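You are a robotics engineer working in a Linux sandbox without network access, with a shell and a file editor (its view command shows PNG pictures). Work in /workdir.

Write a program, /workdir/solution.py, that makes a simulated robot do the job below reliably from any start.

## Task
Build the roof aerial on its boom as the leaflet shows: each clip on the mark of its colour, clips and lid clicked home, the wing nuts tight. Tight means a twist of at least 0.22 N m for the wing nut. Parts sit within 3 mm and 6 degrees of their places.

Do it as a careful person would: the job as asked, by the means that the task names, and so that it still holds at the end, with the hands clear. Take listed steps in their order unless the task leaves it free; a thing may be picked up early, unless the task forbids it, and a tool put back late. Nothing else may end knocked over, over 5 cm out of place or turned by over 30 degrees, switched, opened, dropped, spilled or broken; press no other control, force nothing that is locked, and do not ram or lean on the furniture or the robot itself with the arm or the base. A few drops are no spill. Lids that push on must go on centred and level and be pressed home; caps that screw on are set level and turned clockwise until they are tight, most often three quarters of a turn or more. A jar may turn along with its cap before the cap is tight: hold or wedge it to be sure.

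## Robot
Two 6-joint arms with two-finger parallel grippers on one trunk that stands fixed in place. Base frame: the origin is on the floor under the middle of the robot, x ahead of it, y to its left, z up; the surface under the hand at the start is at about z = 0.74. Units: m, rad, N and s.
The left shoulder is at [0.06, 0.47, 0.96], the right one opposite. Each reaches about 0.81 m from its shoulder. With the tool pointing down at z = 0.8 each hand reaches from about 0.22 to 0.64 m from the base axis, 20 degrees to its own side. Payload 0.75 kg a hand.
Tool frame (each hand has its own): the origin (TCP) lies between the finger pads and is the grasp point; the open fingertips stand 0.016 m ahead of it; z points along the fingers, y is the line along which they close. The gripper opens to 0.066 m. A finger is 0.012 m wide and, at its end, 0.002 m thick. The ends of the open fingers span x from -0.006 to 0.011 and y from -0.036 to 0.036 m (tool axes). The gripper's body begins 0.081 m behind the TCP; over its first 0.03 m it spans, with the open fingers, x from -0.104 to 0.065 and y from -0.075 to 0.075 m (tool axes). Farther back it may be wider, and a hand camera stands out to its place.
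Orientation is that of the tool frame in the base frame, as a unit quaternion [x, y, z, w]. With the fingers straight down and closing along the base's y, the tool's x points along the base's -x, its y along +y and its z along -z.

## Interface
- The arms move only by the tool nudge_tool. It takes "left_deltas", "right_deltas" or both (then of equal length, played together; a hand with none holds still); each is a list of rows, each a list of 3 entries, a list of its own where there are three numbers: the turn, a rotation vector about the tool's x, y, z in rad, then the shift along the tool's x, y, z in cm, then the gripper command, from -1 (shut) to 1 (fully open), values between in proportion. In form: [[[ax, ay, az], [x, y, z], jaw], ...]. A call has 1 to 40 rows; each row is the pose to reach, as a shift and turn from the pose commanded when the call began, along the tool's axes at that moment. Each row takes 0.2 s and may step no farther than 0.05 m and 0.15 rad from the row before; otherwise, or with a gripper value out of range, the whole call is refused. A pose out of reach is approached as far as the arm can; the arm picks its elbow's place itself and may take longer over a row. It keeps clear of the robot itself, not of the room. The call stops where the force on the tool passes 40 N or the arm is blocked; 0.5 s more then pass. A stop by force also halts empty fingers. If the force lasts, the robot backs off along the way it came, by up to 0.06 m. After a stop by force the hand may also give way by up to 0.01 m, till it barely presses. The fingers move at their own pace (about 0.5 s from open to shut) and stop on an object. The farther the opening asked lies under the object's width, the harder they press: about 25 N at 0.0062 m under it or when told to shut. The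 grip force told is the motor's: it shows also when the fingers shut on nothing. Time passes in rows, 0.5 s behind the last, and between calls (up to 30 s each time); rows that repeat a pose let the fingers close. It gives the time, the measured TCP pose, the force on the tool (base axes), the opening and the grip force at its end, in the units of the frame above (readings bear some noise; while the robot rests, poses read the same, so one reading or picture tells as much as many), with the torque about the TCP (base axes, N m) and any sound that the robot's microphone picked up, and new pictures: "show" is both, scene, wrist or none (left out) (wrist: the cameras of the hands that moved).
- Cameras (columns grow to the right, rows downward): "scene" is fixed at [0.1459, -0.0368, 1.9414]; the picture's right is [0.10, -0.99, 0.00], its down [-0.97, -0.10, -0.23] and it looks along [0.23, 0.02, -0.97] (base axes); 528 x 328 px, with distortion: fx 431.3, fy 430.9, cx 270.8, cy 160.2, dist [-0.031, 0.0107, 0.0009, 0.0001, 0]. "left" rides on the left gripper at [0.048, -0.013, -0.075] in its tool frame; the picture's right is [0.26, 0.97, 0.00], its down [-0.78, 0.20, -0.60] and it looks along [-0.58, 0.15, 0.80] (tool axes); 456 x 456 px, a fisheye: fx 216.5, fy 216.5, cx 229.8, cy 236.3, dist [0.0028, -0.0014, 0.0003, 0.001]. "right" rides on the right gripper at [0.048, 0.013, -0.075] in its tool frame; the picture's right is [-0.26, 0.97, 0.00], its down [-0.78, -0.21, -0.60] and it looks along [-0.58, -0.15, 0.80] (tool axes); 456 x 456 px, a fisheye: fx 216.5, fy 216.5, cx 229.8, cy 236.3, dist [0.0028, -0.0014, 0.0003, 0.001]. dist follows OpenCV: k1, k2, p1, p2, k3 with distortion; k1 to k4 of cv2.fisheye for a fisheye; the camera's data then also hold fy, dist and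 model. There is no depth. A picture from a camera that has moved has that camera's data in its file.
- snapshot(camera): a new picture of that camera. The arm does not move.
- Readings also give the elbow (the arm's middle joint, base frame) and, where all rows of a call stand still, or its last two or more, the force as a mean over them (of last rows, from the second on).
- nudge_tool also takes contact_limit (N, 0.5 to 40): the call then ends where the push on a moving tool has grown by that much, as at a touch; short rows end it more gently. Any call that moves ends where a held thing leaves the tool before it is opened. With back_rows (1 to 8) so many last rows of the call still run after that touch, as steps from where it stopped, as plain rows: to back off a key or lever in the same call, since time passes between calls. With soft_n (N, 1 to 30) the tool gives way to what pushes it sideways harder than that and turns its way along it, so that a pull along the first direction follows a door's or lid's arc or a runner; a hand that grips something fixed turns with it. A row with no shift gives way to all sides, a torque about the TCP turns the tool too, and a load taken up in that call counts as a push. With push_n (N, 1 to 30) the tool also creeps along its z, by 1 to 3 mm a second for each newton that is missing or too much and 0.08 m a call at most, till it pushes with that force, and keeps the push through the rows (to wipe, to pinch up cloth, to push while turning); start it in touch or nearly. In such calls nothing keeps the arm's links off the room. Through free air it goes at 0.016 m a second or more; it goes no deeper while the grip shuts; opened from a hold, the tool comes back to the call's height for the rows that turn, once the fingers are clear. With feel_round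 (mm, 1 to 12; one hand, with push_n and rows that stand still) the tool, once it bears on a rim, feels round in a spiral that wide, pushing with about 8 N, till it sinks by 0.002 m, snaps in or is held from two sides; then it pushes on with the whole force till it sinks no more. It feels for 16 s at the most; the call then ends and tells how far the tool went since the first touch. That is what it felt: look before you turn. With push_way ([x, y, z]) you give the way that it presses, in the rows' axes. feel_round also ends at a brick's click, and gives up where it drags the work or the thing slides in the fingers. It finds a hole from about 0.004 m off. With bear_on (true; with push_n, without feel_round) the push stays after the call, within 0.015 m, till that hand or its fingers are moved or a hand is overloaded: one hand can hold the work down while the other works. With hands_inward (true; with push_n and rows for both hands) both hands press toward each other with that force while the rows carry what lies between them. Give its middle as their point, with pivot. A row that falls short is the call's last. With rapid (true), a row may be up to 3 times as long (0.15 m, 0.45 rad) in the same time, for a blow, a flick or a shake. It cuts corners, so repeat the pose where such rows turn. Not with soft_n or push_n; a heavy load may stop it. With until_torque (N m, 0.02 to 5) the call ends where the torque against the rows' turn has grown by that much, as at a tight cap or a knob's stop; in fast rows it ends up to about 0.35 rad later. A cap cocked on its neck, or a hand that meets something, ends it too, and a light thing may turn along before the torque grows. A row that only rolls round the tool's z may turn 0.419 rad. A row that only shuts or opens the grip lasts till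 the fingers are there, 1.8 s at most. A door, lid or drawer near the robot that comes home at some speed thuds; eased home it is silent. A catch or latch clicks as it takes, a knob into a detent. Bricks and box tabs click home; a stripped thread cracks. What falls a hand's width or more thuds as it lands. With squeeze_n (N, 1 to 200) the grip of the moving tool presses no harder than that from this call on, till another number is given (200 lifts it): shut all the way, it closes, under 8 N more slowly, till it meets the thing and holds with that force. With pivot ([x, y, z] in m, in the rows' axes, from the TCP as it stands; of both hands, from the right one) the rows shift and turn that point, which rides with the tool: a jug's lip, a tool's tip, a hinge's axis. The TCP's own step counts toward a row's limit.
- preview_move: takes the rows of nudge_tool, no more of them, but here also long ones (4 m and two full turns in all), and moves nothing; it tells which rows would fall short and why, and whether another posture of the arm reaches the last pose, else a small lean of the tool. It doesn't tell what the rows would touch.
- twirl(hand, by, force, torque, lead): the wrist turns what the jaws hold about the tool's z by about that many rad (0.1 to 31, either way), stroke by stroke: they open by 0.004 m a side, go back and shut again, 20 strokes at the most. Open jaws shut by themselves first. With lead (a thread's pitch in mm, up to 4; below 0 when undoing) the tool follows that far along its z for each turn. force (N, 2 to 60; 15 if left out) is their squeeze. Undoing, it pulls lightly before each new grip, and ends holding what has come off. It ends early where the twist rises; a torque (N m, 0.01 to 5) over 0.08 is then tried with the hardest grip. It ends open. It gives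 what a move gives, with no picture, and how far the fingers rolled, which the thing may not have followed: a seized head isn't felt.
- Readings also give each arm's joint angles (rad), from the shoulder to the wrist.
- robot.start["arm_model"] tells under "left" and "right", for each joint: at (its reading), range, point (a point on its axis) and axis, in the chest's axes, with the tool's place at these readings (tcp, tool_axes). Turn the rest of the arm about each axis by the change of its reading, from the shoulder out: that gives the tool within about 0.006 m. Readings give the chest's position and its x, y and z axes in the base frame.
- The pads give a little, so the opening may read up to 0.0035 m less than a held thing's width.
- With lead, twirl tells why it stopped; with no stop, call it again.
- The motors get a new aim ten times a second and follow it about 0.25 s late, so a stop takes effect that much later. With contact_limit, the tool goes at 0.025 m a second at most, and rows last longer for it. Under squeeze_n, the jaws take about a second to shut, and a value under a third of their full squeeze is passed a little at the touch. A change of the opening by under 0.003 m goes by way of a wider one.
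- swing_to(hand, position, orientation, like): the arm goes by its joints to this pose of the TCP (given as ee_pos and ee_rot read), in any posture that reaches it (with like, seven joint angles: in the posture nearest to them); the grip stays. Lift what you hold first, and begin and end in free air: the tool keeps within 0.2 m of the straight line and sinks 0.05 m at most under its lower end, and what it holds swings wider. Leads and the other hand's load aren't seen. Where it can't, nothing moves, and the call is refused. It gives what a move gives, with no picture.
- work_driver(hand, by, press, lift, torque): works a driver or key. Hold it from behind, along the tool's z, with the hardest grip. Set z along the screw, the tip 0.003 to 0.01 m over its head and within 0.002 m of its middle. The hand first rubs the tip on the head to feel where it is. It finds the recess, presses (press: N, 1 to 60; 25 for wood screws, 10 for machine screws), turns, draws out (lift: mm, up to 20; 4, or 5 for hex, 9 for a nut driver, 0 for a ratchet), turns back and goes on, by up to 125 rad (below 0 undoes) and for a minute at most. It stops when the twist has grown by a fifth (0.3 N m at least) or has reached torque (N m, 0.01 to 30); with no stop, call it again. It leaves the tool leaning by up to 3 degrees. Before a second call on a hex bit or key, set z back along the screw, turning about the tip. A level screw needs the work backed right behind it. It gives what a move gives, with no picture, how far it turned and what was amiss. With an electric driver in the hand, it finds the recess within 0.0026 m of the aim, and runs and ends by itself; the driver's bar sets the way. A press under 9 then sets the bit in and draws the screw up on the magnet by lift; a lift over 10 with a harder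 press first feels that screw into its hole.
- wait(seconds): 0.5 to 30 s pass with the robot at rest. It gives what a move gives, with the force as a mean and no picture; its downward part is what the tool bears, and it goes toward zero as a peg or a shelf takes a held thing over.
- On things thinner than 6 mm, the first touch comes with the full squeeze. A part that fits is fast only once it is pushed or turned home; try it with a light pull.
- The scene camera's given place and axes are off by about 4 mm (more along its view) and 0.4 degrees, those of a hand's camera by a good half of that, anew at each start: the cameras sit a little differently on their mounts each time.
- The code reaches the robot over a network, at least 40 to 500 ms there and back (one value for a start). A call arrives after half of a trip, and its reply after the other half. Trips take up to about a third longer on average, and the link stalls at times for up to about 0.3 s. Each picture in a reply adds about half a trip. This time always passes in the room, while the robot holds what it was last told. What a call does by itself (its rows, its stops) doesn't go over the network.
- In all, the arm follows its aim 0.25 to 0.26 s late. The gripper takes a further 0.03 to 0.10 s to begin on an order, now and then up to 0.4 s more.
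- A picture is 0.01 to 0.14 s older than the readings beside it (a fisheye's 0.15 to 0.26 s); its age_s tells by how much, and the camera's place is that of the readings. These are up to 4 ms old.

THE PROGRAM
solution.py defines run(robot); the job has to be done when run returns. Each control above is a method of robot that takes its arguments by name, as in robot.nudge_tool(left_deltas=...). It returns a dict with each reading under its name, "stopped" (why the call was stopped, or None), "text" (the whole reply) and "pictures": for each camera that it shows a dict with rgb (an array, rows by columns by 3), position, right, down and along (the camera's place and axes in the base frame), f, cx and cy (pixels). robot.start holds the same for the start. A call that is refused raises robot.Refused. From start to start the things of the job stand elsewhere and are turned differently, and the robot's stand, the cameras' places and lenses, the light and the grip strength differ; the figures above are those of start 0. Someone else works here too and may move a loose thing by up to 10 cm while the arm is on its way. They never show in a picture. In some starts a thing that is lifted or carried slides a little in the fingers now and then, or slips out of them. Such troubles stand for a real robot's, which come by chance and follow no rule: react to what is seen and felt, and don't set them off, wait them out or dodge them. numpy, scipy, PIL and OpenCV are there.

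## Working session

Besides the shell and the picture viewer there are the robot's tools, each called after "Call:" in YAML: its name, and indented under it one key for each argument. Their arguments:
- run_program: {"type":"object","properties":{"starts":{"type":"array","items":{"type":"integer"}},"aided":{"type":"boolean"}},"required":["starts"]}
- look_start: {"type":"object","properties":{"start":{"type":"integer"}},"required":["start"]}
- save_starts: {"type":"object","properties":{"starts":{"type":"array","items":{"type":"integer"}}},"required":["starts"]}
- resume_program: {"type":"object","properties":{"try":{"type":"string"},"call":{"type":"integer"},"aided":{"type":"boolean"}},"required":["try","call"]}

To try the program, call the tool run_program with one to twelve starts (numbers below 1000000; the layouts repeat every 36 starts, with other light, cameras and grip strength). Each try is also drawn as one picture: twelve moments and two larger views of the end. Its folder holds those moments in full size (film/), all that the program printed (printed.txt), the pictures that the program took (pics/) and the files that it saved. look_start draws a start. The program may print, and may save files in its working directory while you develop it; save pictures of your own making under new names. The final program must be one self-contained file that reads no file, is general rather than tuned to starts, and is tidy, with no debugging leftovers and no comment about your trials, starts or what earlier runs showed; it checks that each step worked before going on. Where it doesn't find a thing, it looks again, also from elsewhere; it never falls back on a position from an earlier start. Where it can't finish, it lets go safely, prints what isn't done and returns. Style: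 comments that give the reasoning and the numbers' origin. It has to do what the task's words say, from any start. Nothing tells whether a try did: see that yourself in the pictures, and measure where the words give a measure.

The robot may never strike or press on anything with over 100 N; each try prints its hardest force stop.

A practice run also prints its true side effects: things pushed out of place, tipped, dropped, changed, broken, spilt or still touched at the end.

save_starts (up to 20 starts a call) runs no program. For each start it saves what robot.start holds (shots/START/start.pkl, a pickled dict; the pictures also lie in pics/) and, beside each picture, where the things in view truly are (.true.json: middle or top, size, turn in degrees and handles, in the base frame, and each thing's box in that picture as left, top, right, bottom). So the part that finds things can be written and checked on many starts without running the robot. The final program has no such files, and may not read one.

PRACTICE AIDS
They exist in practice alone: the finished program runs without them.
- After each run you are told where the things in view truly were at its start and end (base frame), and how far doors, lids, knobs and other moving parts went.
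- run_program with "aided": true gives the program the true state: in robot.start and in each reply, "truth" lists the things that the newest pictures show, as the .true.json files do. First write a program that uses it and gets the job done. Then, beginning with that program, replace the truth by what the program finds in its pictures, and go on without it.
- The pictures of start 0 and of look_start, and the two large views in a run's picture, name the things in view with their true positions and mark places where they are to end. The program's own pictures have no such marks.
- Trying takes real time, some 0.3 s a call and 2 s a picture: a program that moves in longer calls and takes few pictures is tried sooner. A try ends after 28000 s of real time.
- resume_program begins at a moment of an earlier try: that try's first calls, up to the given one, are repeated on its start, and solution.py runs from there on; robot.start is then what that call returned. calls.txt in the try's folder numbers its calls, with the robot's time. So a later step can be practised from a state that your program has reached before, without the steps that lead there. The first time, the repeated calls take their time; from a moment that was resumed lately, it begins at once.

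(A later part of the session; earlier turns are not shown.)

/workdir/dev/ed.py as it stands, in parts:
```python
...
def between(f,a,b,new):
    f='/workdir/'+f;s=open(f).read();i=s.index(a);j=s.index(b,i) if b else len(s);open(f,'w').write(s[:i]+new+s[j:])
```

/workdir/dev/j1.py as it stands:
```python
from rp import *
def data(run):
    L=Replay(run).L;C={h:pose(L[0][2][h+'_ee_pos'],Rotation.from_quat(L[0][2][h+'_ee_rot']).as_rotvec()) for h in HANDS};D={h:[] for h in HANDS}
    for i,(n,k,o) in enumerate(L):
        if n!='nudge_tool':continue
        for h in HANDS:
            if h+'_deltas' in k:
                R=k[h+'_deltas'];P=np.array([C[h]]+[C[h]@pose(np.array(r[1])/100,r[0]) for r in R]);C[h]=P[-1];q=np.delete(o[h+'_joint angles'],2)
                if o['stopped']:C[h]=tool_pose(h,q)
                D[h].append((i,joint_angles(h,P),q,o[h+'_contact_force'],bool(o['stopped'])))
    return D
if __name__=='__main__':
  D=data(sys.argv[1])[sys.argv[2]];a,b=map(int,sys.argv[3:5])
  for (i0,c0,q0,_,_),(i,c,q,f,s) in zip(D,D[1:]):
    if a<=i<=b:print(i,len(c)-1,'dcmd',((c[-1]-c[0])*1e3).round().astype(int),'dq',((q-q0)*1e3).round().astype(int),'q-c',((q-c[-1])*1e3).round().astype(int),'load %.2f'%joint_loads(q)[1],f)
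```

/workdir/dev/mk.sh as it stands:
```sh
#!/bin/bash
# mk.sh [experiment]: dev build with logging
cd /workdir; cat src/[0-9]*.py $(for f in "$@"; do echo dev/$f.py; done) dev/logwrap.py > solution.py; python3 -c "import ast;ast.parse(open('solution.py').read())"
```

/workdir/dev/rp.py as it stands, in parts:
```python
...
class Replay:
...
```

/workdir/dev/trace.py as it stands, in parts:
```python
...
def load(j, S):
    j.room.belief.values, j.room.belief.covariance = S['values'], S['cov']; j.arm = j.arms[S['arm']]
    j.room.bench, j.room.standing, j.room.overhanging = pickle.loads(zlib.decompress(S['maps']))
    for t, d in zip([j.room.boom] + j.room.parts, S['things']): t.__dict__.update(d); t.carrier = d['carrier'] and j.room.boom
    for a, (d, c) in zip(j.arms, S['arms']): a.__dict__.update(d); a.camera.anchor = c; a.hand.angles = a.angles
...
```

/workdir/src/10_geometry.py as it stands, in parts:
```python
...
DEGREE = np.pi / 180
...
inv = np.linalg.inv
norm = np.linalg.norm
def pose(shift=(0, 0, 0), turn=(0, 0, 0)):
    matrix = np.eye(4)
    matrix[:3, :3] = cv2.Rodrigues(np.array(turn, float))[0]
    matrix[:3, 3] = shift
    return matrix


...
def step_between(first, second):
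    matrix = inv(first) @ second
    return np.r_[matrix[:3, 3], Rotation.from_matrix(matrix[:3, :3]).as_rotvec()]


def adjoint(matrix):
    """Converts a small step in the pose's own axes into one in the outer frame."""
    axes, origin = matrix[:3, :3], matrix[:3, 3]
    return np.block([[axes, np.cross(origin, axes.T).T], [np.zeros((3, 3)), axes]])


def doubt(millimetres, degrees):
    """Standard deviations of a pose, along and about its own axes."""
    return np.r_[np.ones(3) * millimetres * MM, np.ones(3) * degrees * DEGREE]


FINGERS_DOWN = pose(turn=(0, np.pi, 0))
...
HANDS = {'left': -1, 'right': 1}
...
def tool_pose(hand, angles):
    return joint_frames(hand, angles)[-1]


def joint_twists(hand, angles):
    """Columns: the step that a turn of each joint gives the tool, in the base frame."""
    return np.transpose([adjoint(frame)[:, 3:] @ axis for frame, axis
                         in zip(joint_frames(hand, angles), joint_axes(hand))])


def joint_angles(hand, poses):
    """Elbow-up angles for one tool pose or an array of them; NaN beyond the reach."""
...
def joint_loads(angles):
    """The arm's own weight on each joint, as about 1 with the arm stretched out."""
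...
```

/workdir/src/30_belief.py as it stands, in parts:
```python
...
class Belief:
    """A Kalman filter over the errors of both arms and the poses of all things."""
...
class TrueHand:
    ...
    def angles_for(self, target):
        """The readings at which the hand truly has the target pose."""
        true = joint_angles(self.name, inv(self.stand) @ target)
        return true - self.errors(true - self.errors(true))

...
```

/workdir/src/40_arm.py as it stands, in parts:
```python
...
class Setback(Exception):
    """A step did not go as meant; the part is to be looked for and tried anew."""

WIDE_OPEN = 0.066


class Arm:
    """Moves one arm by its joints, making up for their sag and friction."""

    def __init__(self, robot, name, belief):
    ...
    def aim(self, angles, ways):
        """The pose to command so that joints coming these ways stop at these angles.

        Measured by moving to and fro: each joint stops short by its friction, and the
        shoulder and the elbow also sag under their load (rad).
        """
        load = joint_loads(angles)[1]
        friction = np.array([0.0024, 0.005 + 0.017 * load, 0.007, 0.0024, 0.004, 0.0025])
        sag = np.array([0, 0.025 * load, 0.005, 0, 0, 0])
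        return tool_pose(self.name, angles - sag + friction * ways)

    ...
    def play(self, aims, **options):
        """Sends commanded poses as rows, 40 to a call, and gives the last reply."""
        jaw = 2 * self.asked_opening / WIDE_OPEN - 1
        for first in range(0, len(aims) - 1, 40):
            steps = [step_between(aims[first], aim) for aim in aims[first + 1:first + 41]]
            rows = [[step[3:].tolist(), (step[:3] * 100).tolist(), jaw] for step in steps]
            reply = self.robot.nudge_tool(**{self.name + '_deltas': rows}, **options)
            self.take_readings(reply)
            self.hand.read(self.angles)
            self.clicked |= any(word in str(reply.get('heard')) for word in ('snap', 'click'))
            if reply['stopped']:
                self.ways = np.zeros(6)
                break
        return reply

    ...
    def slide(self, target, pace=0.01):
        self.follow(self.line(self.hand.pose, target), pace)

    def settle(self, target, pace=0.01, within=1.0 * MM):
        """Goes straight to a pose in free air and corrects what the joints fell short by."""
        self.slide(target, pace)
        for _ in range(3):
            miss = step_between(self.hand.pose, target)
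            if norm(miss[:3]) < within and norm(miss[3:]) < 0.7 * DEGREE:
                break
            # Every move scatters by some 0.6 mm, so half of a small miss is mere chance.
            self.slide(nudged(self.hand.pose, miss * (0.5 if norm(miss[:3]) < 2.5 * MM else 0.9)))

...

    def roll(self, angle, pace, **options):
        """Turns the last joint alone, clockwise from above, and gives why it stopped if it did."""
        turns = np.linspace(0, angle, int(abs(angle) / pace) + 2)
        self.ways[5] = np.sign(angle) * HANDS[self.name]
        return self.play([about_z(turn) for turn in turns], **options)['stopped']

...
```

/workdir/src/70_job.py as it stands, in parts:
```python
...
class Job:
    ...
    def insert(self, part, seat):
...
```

```bash
cd /workdir/dev && cat > j3.py <<'E'
from j1 import *
R=np.load('../runs/011_start0/R.npy');q=joint_angles('right',pose((.45,-.2,.86))@FINGERS_DOWN)
print((R[:6,6:]).round().astype(int).tolist())
for k,j in enumerate((5,3,0,4,2)):
    r=R[6+16*k:22+16*k];print(j,(r[:,6+j]-r[:,j]).round().astype(int), 'j4',r[:,10].round().astype(int) if j!=4 else '')
r=R[86:];e=r[:,6:]-r[:,:6];e=np.vstack([e[0::2]-e[0::2].mean(0),e[1::2]-e[1::2].mean(0)]);print(e.std(0));J=adjoint(inv(tool_pose('right',q)))@joint_twists('right',q);print((e@J.T).std(0));print(np.corrcoef(e.T))
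X=[]
for run in ('021_start51','021_start37','021_start52','022_start39','022_start40','022_start41','022_start43'):
  for h in HANDS:
    D=data(run)[h];P=None
    for (i0,c0,q0,_,s0),(i,c,q,f,s) in zip(D,D[1:]):
        if s:break
        d=c[-1]-c[-3] if len(c)>3 else np.zeros(6)
        if (abs(d)>.006).all() and (abs(q-q0)>.02).all():
            ld=joint_loads(q);X.append((run+h,q,np.sign(d),ld,(c[-1]-q)*1e3,d*1e3,h))
G=sorted({x[0] for x in X});E=[]
for j in range(6):
    A=np.array([[x[2][j],x[2][j]*(x[3][1]-1),x[3][1],x[3][j],x[5][j]/100]+[x[0]==g for g in G] for x in X],float);y=np.array([x[4][j] for x in X]);w=np.linalg.lstsq(A,y,rcond=None)[0];E.append(y-A@w);print(j,w[:5],E[-1].std().round(1))
E=np.array(E).T;C=np.array([adjoint(inv(tool_pose(x[6],x[1])))@joint_twists(x[6],x[1])@e for x,e in zip(X,E)]);print(len(X),C.std(0))
E
python3 j3.py
```

```text
[[0, 0, 0, 0, 0, 0], [0, 0, -2, 0, 0, 0], [0, 0, -2, 0, -2, 0], [-2, 0, -3, 0, -2, 0], [-2, 2, -3, -2, -2, 0], [-2, 2, -5, -2, -2, 0]]
5 [-3  0 -3 -1 -4  0 -3  1  4  3  6  9  7 10  8  6] j4 [-2 -2 -2 -2 -2 -2 -4 -4 -4 -4 -4 -5 -5 -5 -5 -5]
3 [-5  3  0 -3 -6  1 -2 -5 -2  1  4  0  3  6  2  5] j4 [-5 -5 -5 -5 -5 -5 -5 -5 -5 -4 -5 -4 -4 -4  0  0]
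0 [-6 -6 -6 -8 -7 -7 -9 -7 -5 -3 -1 -1 -1 -1  0  0] j4 [0 0 0 0 0 0 0 0 0 0 0 0 0 0 0 0]
4 [ -3  -6  -9  -7 -10 -10 -13  -5  -2   1  -7  -4   1   1  -5  -2] j4 
2 [-17 -19 -11 -15 -11 -16 -19 -12  -7  -6  -4  -3 -11  -6  -3  -7] j4 [-4 -4 -7 -5 -9 -9 -5 -7 -2 -2 -4 -4  3  3 -2 -2]
[1.3 2.3 3.7 2.3 2.6 2.4]
[0.5 0.7 0.5 2.  1.8 1.3]
[[ 1.   0.7 -0.6 -0.6  0.3  0.9]
 [ 0.7  1.  -0.9 -0.2  0.5  0.5]
 [-0.6 -0.9  1.   0.2 -0.7 -0.5]
 [-0.6 -0.2  0.2  1.  -0.1 -0.6]
 [ 0.3  0.5 -0.7 -0.1  1.   0.2]
 [ 0.9  0.5 -0.5 -0.6  0.2  1. ]]
0 [ -24.1  -98.5 -101.4   -0.    23.5] 0.4
1 [ 28.4   7.3 -35.7 -35.7  -2.2] 0.4
2 [ 18.4  48.3  95.8 -45.1  -1.8] 0.0
3 [  4.1 -78.3  21.2   0.  -10. ] 1.4
4 [  2.8 -11.6 -84.5 -53.6   4.3] 0.0
5 [ -7.7 -26.4 -46.1   0.    2.1] 0.3
13 [0.3 0.2 0.1 0.9 0.8 1.2]
```

```bash
cd /workdir/dev && cat > j3.py <<'E'
from j1 import *
for run,h in (('021_start51','left'),('021_start52','right'),('022_start40','left')):
    L=Replay(run).L;X=[];Y=[]
    for i,c,q,f,s in data(run)[h]:
        if s:break
        o=L[i][2];T=tool_pose(h,q);J=adjoint(pose(-T[:3,3]))@joint_twists(h,q)
        X.append(q-c[-1]);Y.append(J.T@np.r_[f,o[h+'_torque']])
    X=np.diff(X,axis=0);Y=np.diff(Y,axis=0)
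    print(run,np.array([np.polyfit(X[:,j],Y[:,j],1)[0] for j in range(6)]),[round(np.corrcoef(X[:,j],Y[:,j])[0,1],2) for j in range(6)],Y.std(0)/X.std(0))
E
python3 j3.py; python3 j1.py 021_start37 left 398 404;  python3 j1.py 021_start37 right 262 266
```

```text
021_start51 [ 28.9  29.7 137.2   3.3  21.    1.2] [np.float64(0.2), np.float64(0.46), np.float64(0.69), np.float64(0.1), np.float64(0.13), np.float64(0.22)] [144.7  65.2 197.6  31.4 157.9   5.5]
021_start52 [ 19.3  37.  106.4   1.4   9.    0.9] [np.float64(0.17), np.float64(0.48), np.float64(0.6), np.float64(0.06), np.float64(0.08), np.float64(0.14)] [112.8  76.6 178.4  22.5 116.7   6.3]
022_start40 [ 14.4  25.2 107.1   5.2 -38.9   0.4] [np.float64(0.2), np.float64(0.59), np.float64(0.73), np.float64(0.24), np.float64(-0.27), np.float64(0.1)] [ 73.3  42.9 147.5  21.5 143.1   4.2]
398 5 dcmd [  0  16  19   1 -42   0] dq [ -2  16  13   2 -35  -5] q-c [  0   0 -10 -10  11   0] load 1.08 [-0.3, -0.1, 4.3]
399 2 dcmd [ 0  6  3  0 -9 -1] dq [ 0  0  0  0 -3  0] q-c [  0  -6 -13 -10  17   1] load 1.08 [-1.0, 2.0, 7.7]
400 2 dcmd [ 0  6  3  0 -9 -1] dq [ 0  0  1  0 -2  0] q-c [  0 -11 -14 -11  24   1] load 1.08 [-3.9, 4.1, 11.5]
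401 2 dcmd [ 0  6  3  0 -9 -1] dq [-2  0  2  0 -2  0] q-c [ -2 -17 -15 -11  30   2] load 1.08 [-5.8, 6.8, 18.5]
402 2 dcmd [ 0  6  2  0 -9 -1] dq [ 0  3  2  0 -7 -2] q-c [ -2 -21 -15 -11  32   0] load 1.08 [-5.8, 7.1, 19.9]
403 2 dcmd [  0 -19  -9  -1  28   2] dq [0 0 0 0 2 0] q-c [ -2  -1  -7 -10   6  -1] load 1.08 [-3.9, 3.8, 4.7]
404 4 dcmd [0 0 0 0 0 0] dq [ 0  4  0 -2  0  9] q-c [ -2   3  -7 -12   6   8] load 1.08 [-2.1, 1.7, 1.1]
262 6 dcmd [  0  71  12 -37 -48  43] dq [  2  32   7 -42 -45  55] q-c [ -1 -16 -13  12  11  -9] load 0.75 [-1.2, -0.3, 6.3]
263 2 dcmd [  0  10   2  -8 -11   9] dq [  0   3   4 -12  -6  12] q-c [  0 -23 -10   9  16  -7] load 0.75 [-6.6, -5.4, 15.1]
264 2 dcmd [  0  10   2  -9 -11  10] dq [ 0  7  3 -9 -8  0] q-c [  0 -25  -9   8  18 -16] load 0.75 [-7.8, -3.2, 17.7]
265 2 dcmd [  0 -16  -3  14  17 -15] dq [ 0  0  0  5 -2 -7] q-c [  0 -10  -6   0  -1  -8] load 0.75 [-0.8, -2.6, 10.6]
266 4 dcmd [0 0 0 0 0 0] dq [ 3  4  0 -1  5 12] q-c [ 3 -6 -6 -1  4  4] load 0.75 [-1.7, -1.0, 0.6]
```

```bash
cd /workdir && python3 - <<'E'
import sys;sys.path.insert(0,'dev');from ed import *
sub('src/40_arm.py',
("[0.0024, 0.005 + 0.017 * load, 0.007, 0.0024, 0.004, 0.0025]","[0.0017, 0.004 + 0.016 * load, 0.0047, 0.0015, 0.0022, 0.0018]"),
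("""            reply = self.robot.nudge_tool(**{self.name + '_deltas': rows}, **options)
""","""            try:
                reply = self.robot.nudge_tool(**{self.name + '_deltas': rows}, **options)
            except self.robot.Refused as reason:
                raise Setback(reason) from None
"""),
("WIDE_OPEN = 0.066\n","""WIDE_OPEN = 0.066
# For each joint, measured by small moves and pushes: by how much it misses a step as it
# breaks loose (rad), and how stiff it is (N m a rad).
SCATTER = np.array([1.5, 3.5, 3.5, 3, 3, 3]) / 1000
STIFFNESS = np.array([300, 340, 300, 80, 85, 20])
"""))
between('src/40_arm.py',"    def settle","    def roll",'''    def levers(self):
        """Columns: how each joint shifts and turns the hand, in the base's axes."""
        return adjoint(pose(-self.hand.pose[:3, 3])) @ joint_twists(self.name, self.angles)

    def settle(self, target, within=doubt((0.9, 0.9, 2), 1.2)):
        """Goes straight to a pose in free air and corrects what the joints fell short by."""
        self.slide(target)
        for _ in range(8):
            miss = adjoint(pose(-target[:3, 3]) @ target) @ step_between(self.hand.pose, target)
            if norm(miss / within) < 1:
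                break
            # Every joint that moves adds its scatter, so only those move that are worth it.
            choices = []
            for chosen in itertools.product((0, 1), repeat=6):
                levers = self.levers() * chosen / within[:, None]
                turns = np.linalg.lstsq(levers, miss / within, rcond=None)[0]
                left = np.hypot(norm(levers @ turns - miss / within), norm(levers * SCATTER))
                choices.append((left, turns))
            self.follow([self.angles + min(choices[1:], key=lambda choice: choice[0])[1]])

    def bear_down(self, force):
        """Asks the joints, which yield like springs, for a further push straight down."""
        asked = self.angles - force * self.levers()[2] / STIFFNESS
        aims = [self.aim(angles, self.ways) for angles in (self.angles, asked, asked)]
        if stopped := self.play(aims)['stopped']:
            raise Setback(stopped)

''')
E
cat > dev/x7.py <<'E'


import os
def run(robot):
    S = int(os.getcwd().split('start')[-1]); rng = np.random.default_rng(1); a = Arm(robot, 'left', Belief()); R = []
    course = a.course
    def relaxed(w, pace):
        aims = course(w, pace); a.ways = np.zeros(6); return aims + aims[-1:] + [a.aim(w[-1], a.ways)]
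    if S == 37: a.course = relaxed
    follow = a.follow
    def logged(*x): follow(*x); R[-1].append(np.r_[(a.hand.pose - T)[:3, 3] * 1e3, norm(step_between(T, a.hand.pose)[3:]) / DEGREE])
    for k in range(24):
        T = pose((rng.uniform(.42, .53), rng.uniform(.15, .4), .88), (0, 0, rng.uniform(-.5, .5))) @ FINGERS_DOWN
        a.follow = follow; a.follow([a.hand.angles_for(pose(np.r_[rng.normal(0, .002, 2), .02]) @ T)]); a.follow = logged; R.append([]); a.settle(T)
    print([len(r) for r in R])
    for i in (0, 1, 2, -1):
        E = np.array([r[i] for r in R if len(r) > i]); print(i, len(E), E.mean(0), E.std(0), abs(E).max(0))
E
dev/mk.sh x7
```

```text
(no output)
```

Call:
run_program:
  starts: [36,37]
  aided: true

```text
start 36: the program ran to its end; ended at 158 s after 108 calls; force stops 0; side effects: none; picture: runs/023_start36/film.png
truly, at the start (base frame, m): flat reflector middle [0.34, 0.206, 0.75], turned -15.0 degrees; mast saddle middle [0.536, 0.501, 0.748], turned -5.0 degrees; mast strap middle [0.4, 0.517, 0.747], turned -169.0 degrees; red director middle [0.552, -0.362, 0.753], turned -3.0 degrees; orange director middle [0.327, -0.193, 0.753], turned -11.0 degrees; yellow director middle [0.658, -0.227, 0.753], turned 104.0 degrees; green director middle [0.557, -0.101, 0.753], turned -151.0 degrees; blue director middle [0.675, -0.367, 0.753], turned 54.0 degrees; purple director middle [0.397, -0.181, 0.753], turned 178.0 degrees; white director middle [0.452, -0.434, 0.753], turned 122.0 degrees; folded dipole middle [0.525, 0.422, 0.758], turned -84.0 degrees; dipole lid middle [0.568, 0.16, 0.752], turned -131.0 degrees; wing nut middle [0.425, 0.25, 0.751], turned 122.0 degrees; wing nut middle [0.709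, 0.36, 0.751], turned -36.0 degrees; wing nut middle [0.607, 0.555, 0.751], turned 47.0 degrees; aerial boom middle [0.485, 0.06, 0.792], turned -90.0 degrees
truly, at the end (base frame, m): flat reflector middle [0.34, 0.206, 0.75], turned -15.0 degrees; mast saddle middle [0.536, 0.501, 0.748], turned -5.0 degrees; mast strap middle [0.4, 0.517, 0.747], turned -169.0 degrees; red director middle [0.552, -0.362, 0.753], turned -3.0 degrees; orange director middle [0.327, -0.193, 0.753], turned -11.0 degrees; yellow director middle [0.658, -0.227, 0.753], turned 104.0 degrees; green director middle [0.557, -0.101, 0.753], turned -151.0 degrees; blue director middle [0.675, -0.367, 0.753], turned 54.0 degrees; purple director middle [0.397, -0.181, 0.753], turned 178.0 degrees; white director middle [0.452, -0.434, 0.753], turned 122.0 degrees; folded dipole middle [0.525, 0.422, 0.758], turned -84.0 degrees; dipole lid middle [0.568, 0.16, 0.752], turned -131.0 degrees; wing nut middle [0.425, 0.25, 0.751], turned 122.0 degrees; wing nut middle [0.709, 0.36, 0.751], turned -36.0 degrees; wing nut middle [0.607, 0.555, 0.751], turned 47.0 degrees; aerial boom middle [0.485, 0.06, 0.792], turned -90.0 degrees
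[5, 1, 6, 2, 2, 5, 6, 2, 4, 2, 4, 6, 9, 2, 4, 4, 2, 2, 2, 2, 1, 6, 3, 2]
0 24 [ 0.5 -0.1  2.   0.3] [1.2 0.8 1.3 0.2] [2.4 1.6 4.7 0.8]
1 22 [-0.3  0.2 -0.4  0.4] [0.9 0.7 0.7 0.3] [1.8 2.1 1.9 1. ]
2 12 [-0.5  0.3 -1.6  0.8] [0.9 0.5 0.9 0.3] [2.2 1.2 3.8 1.3]
-1 24 [-0.   0.   0.   0.4] [0.4 0.3 0.8 0.2] [0.8 0.7 1.8 1. ]
calls 109 pics 3 cpu 2 wall 62

start 37: the program ran to its end; ended at 186 s after 104 calls; force stops 0; side effects: none; picture: runs/023_start37/film.png
truly, at the start (base frame, m): flat reflector middle [0.489, 0.35, 0.75], turned -91.0 degrees; mast saddle middle [0.319, 0.524, 0.748], turned -170.0 degrees; mast strap middle [0.509, 0.528, 0.747], turned 153.0 degrees; red director middle [0.321, -0.177, 0.753], turned 15.0 degrees; orange director middle [0.276, -0.395, 0.753], turned 1.0 degrees; yellow director middle [0.538, -0.373, 0.753], turned 2.0 degrees; green director middle [0.385, -0.446, 0.753], turned 3.0 degrees; blue director middle [0.68, -0.167, 0.753], turned -84.0 degrees; purple director middle [0.461, -0.386, 0.753], turned -145.0 degrees; white director middle [0.666, -0.302, 0.753], turned -98.0 degrees; folded dipole middle [0.43, 0.416, 0.758], turned -89.0 degrees; dipole lid middle [0.528, -0.047, 0.752], turned -88.0 degrees; wing nut middle [0.303, 0.21, 0.751], turned 53.0 degrees; wing nut middle [0.515, 0.176, 0.751], turned 77.0 degrees; wing nut middle [0.318, 0.017, 0.751], turned -108.0 degrees; aerial boom middle [0.435, 0.01, 0.792], turned -90.0 degrees
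truly, at the end (base frame, m): flat reflector middle [0.489, 0.35, 0.75], turned -91.0 degrees; mast saddle middle [0.319, 0.524, 0.748], turned -170.0 degrees; mast strap middle [0.509, 0.528, 0.747], turned 153.0 degrees; red director middle [0.321, -0.177, 0.753], turned 15.0 degrees; orange director middle [0.276, -0.395, 0.753], turned 1.0 degrees; yellow director middle [0.538, -0.373, 0.753], turned 2.0 degrees; green director middle [0.385, -0.446, 0.753], turned 3.0 degrees; blue director middle [0.68, -0.167, 0.753], turned -84.0 degrees; purple director middle [0.461, -0.386, 0.753], turned -145.0 degrees; white director middle [0.666, -0.302, 0.753], turned -98.0 degrees; folded dipole middle [0.43, 0.416, 0.758], turned -89.0 degrees; dipole lid middle [0.528, -0.047, 0.752], turned -88.0 degrees; wing nut middle [0.303, 0.21, 0.751], turned 53.0 degrees; wing nut middle [0.515, 0.176, 0.751], turned 77.0 degrees; wing nut middle [0.318, 0.017, 0.751], turned -108.0 degrees; leaflet middle [0.673, 0.097, 0.882], turned -89.0 degrees
[2, 2, 2, 4, 2, 2, 2, 5, 7, 2, 2, 2, 2, 8, 3, 9, 2, 6, 2, 2, 3, 4, 3, 2]
0 24 [ 0.7 -0.   2.   0.4] [0.8 0.7 2.6 0.2] [1.9 2.  5.2 0.6]
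1 24 [-0.1 -0.1 -0.5  0.3] [0.6 0.6 1.1 0.1] [1.3 2.  3.  0.5]
2 10 [-0.   0.2 -0.6  0.5] [0.7 0.6 1.1 0.1] [1.4 2.  2.3 0.7]
-1 24 [-0.1  0.1 -0.2  0.3] [0.4 0.3 0.9 0.1] [0.8 0.8 1.9 0.7]
calls 105 pics 3 cpu 2 wall 73
```

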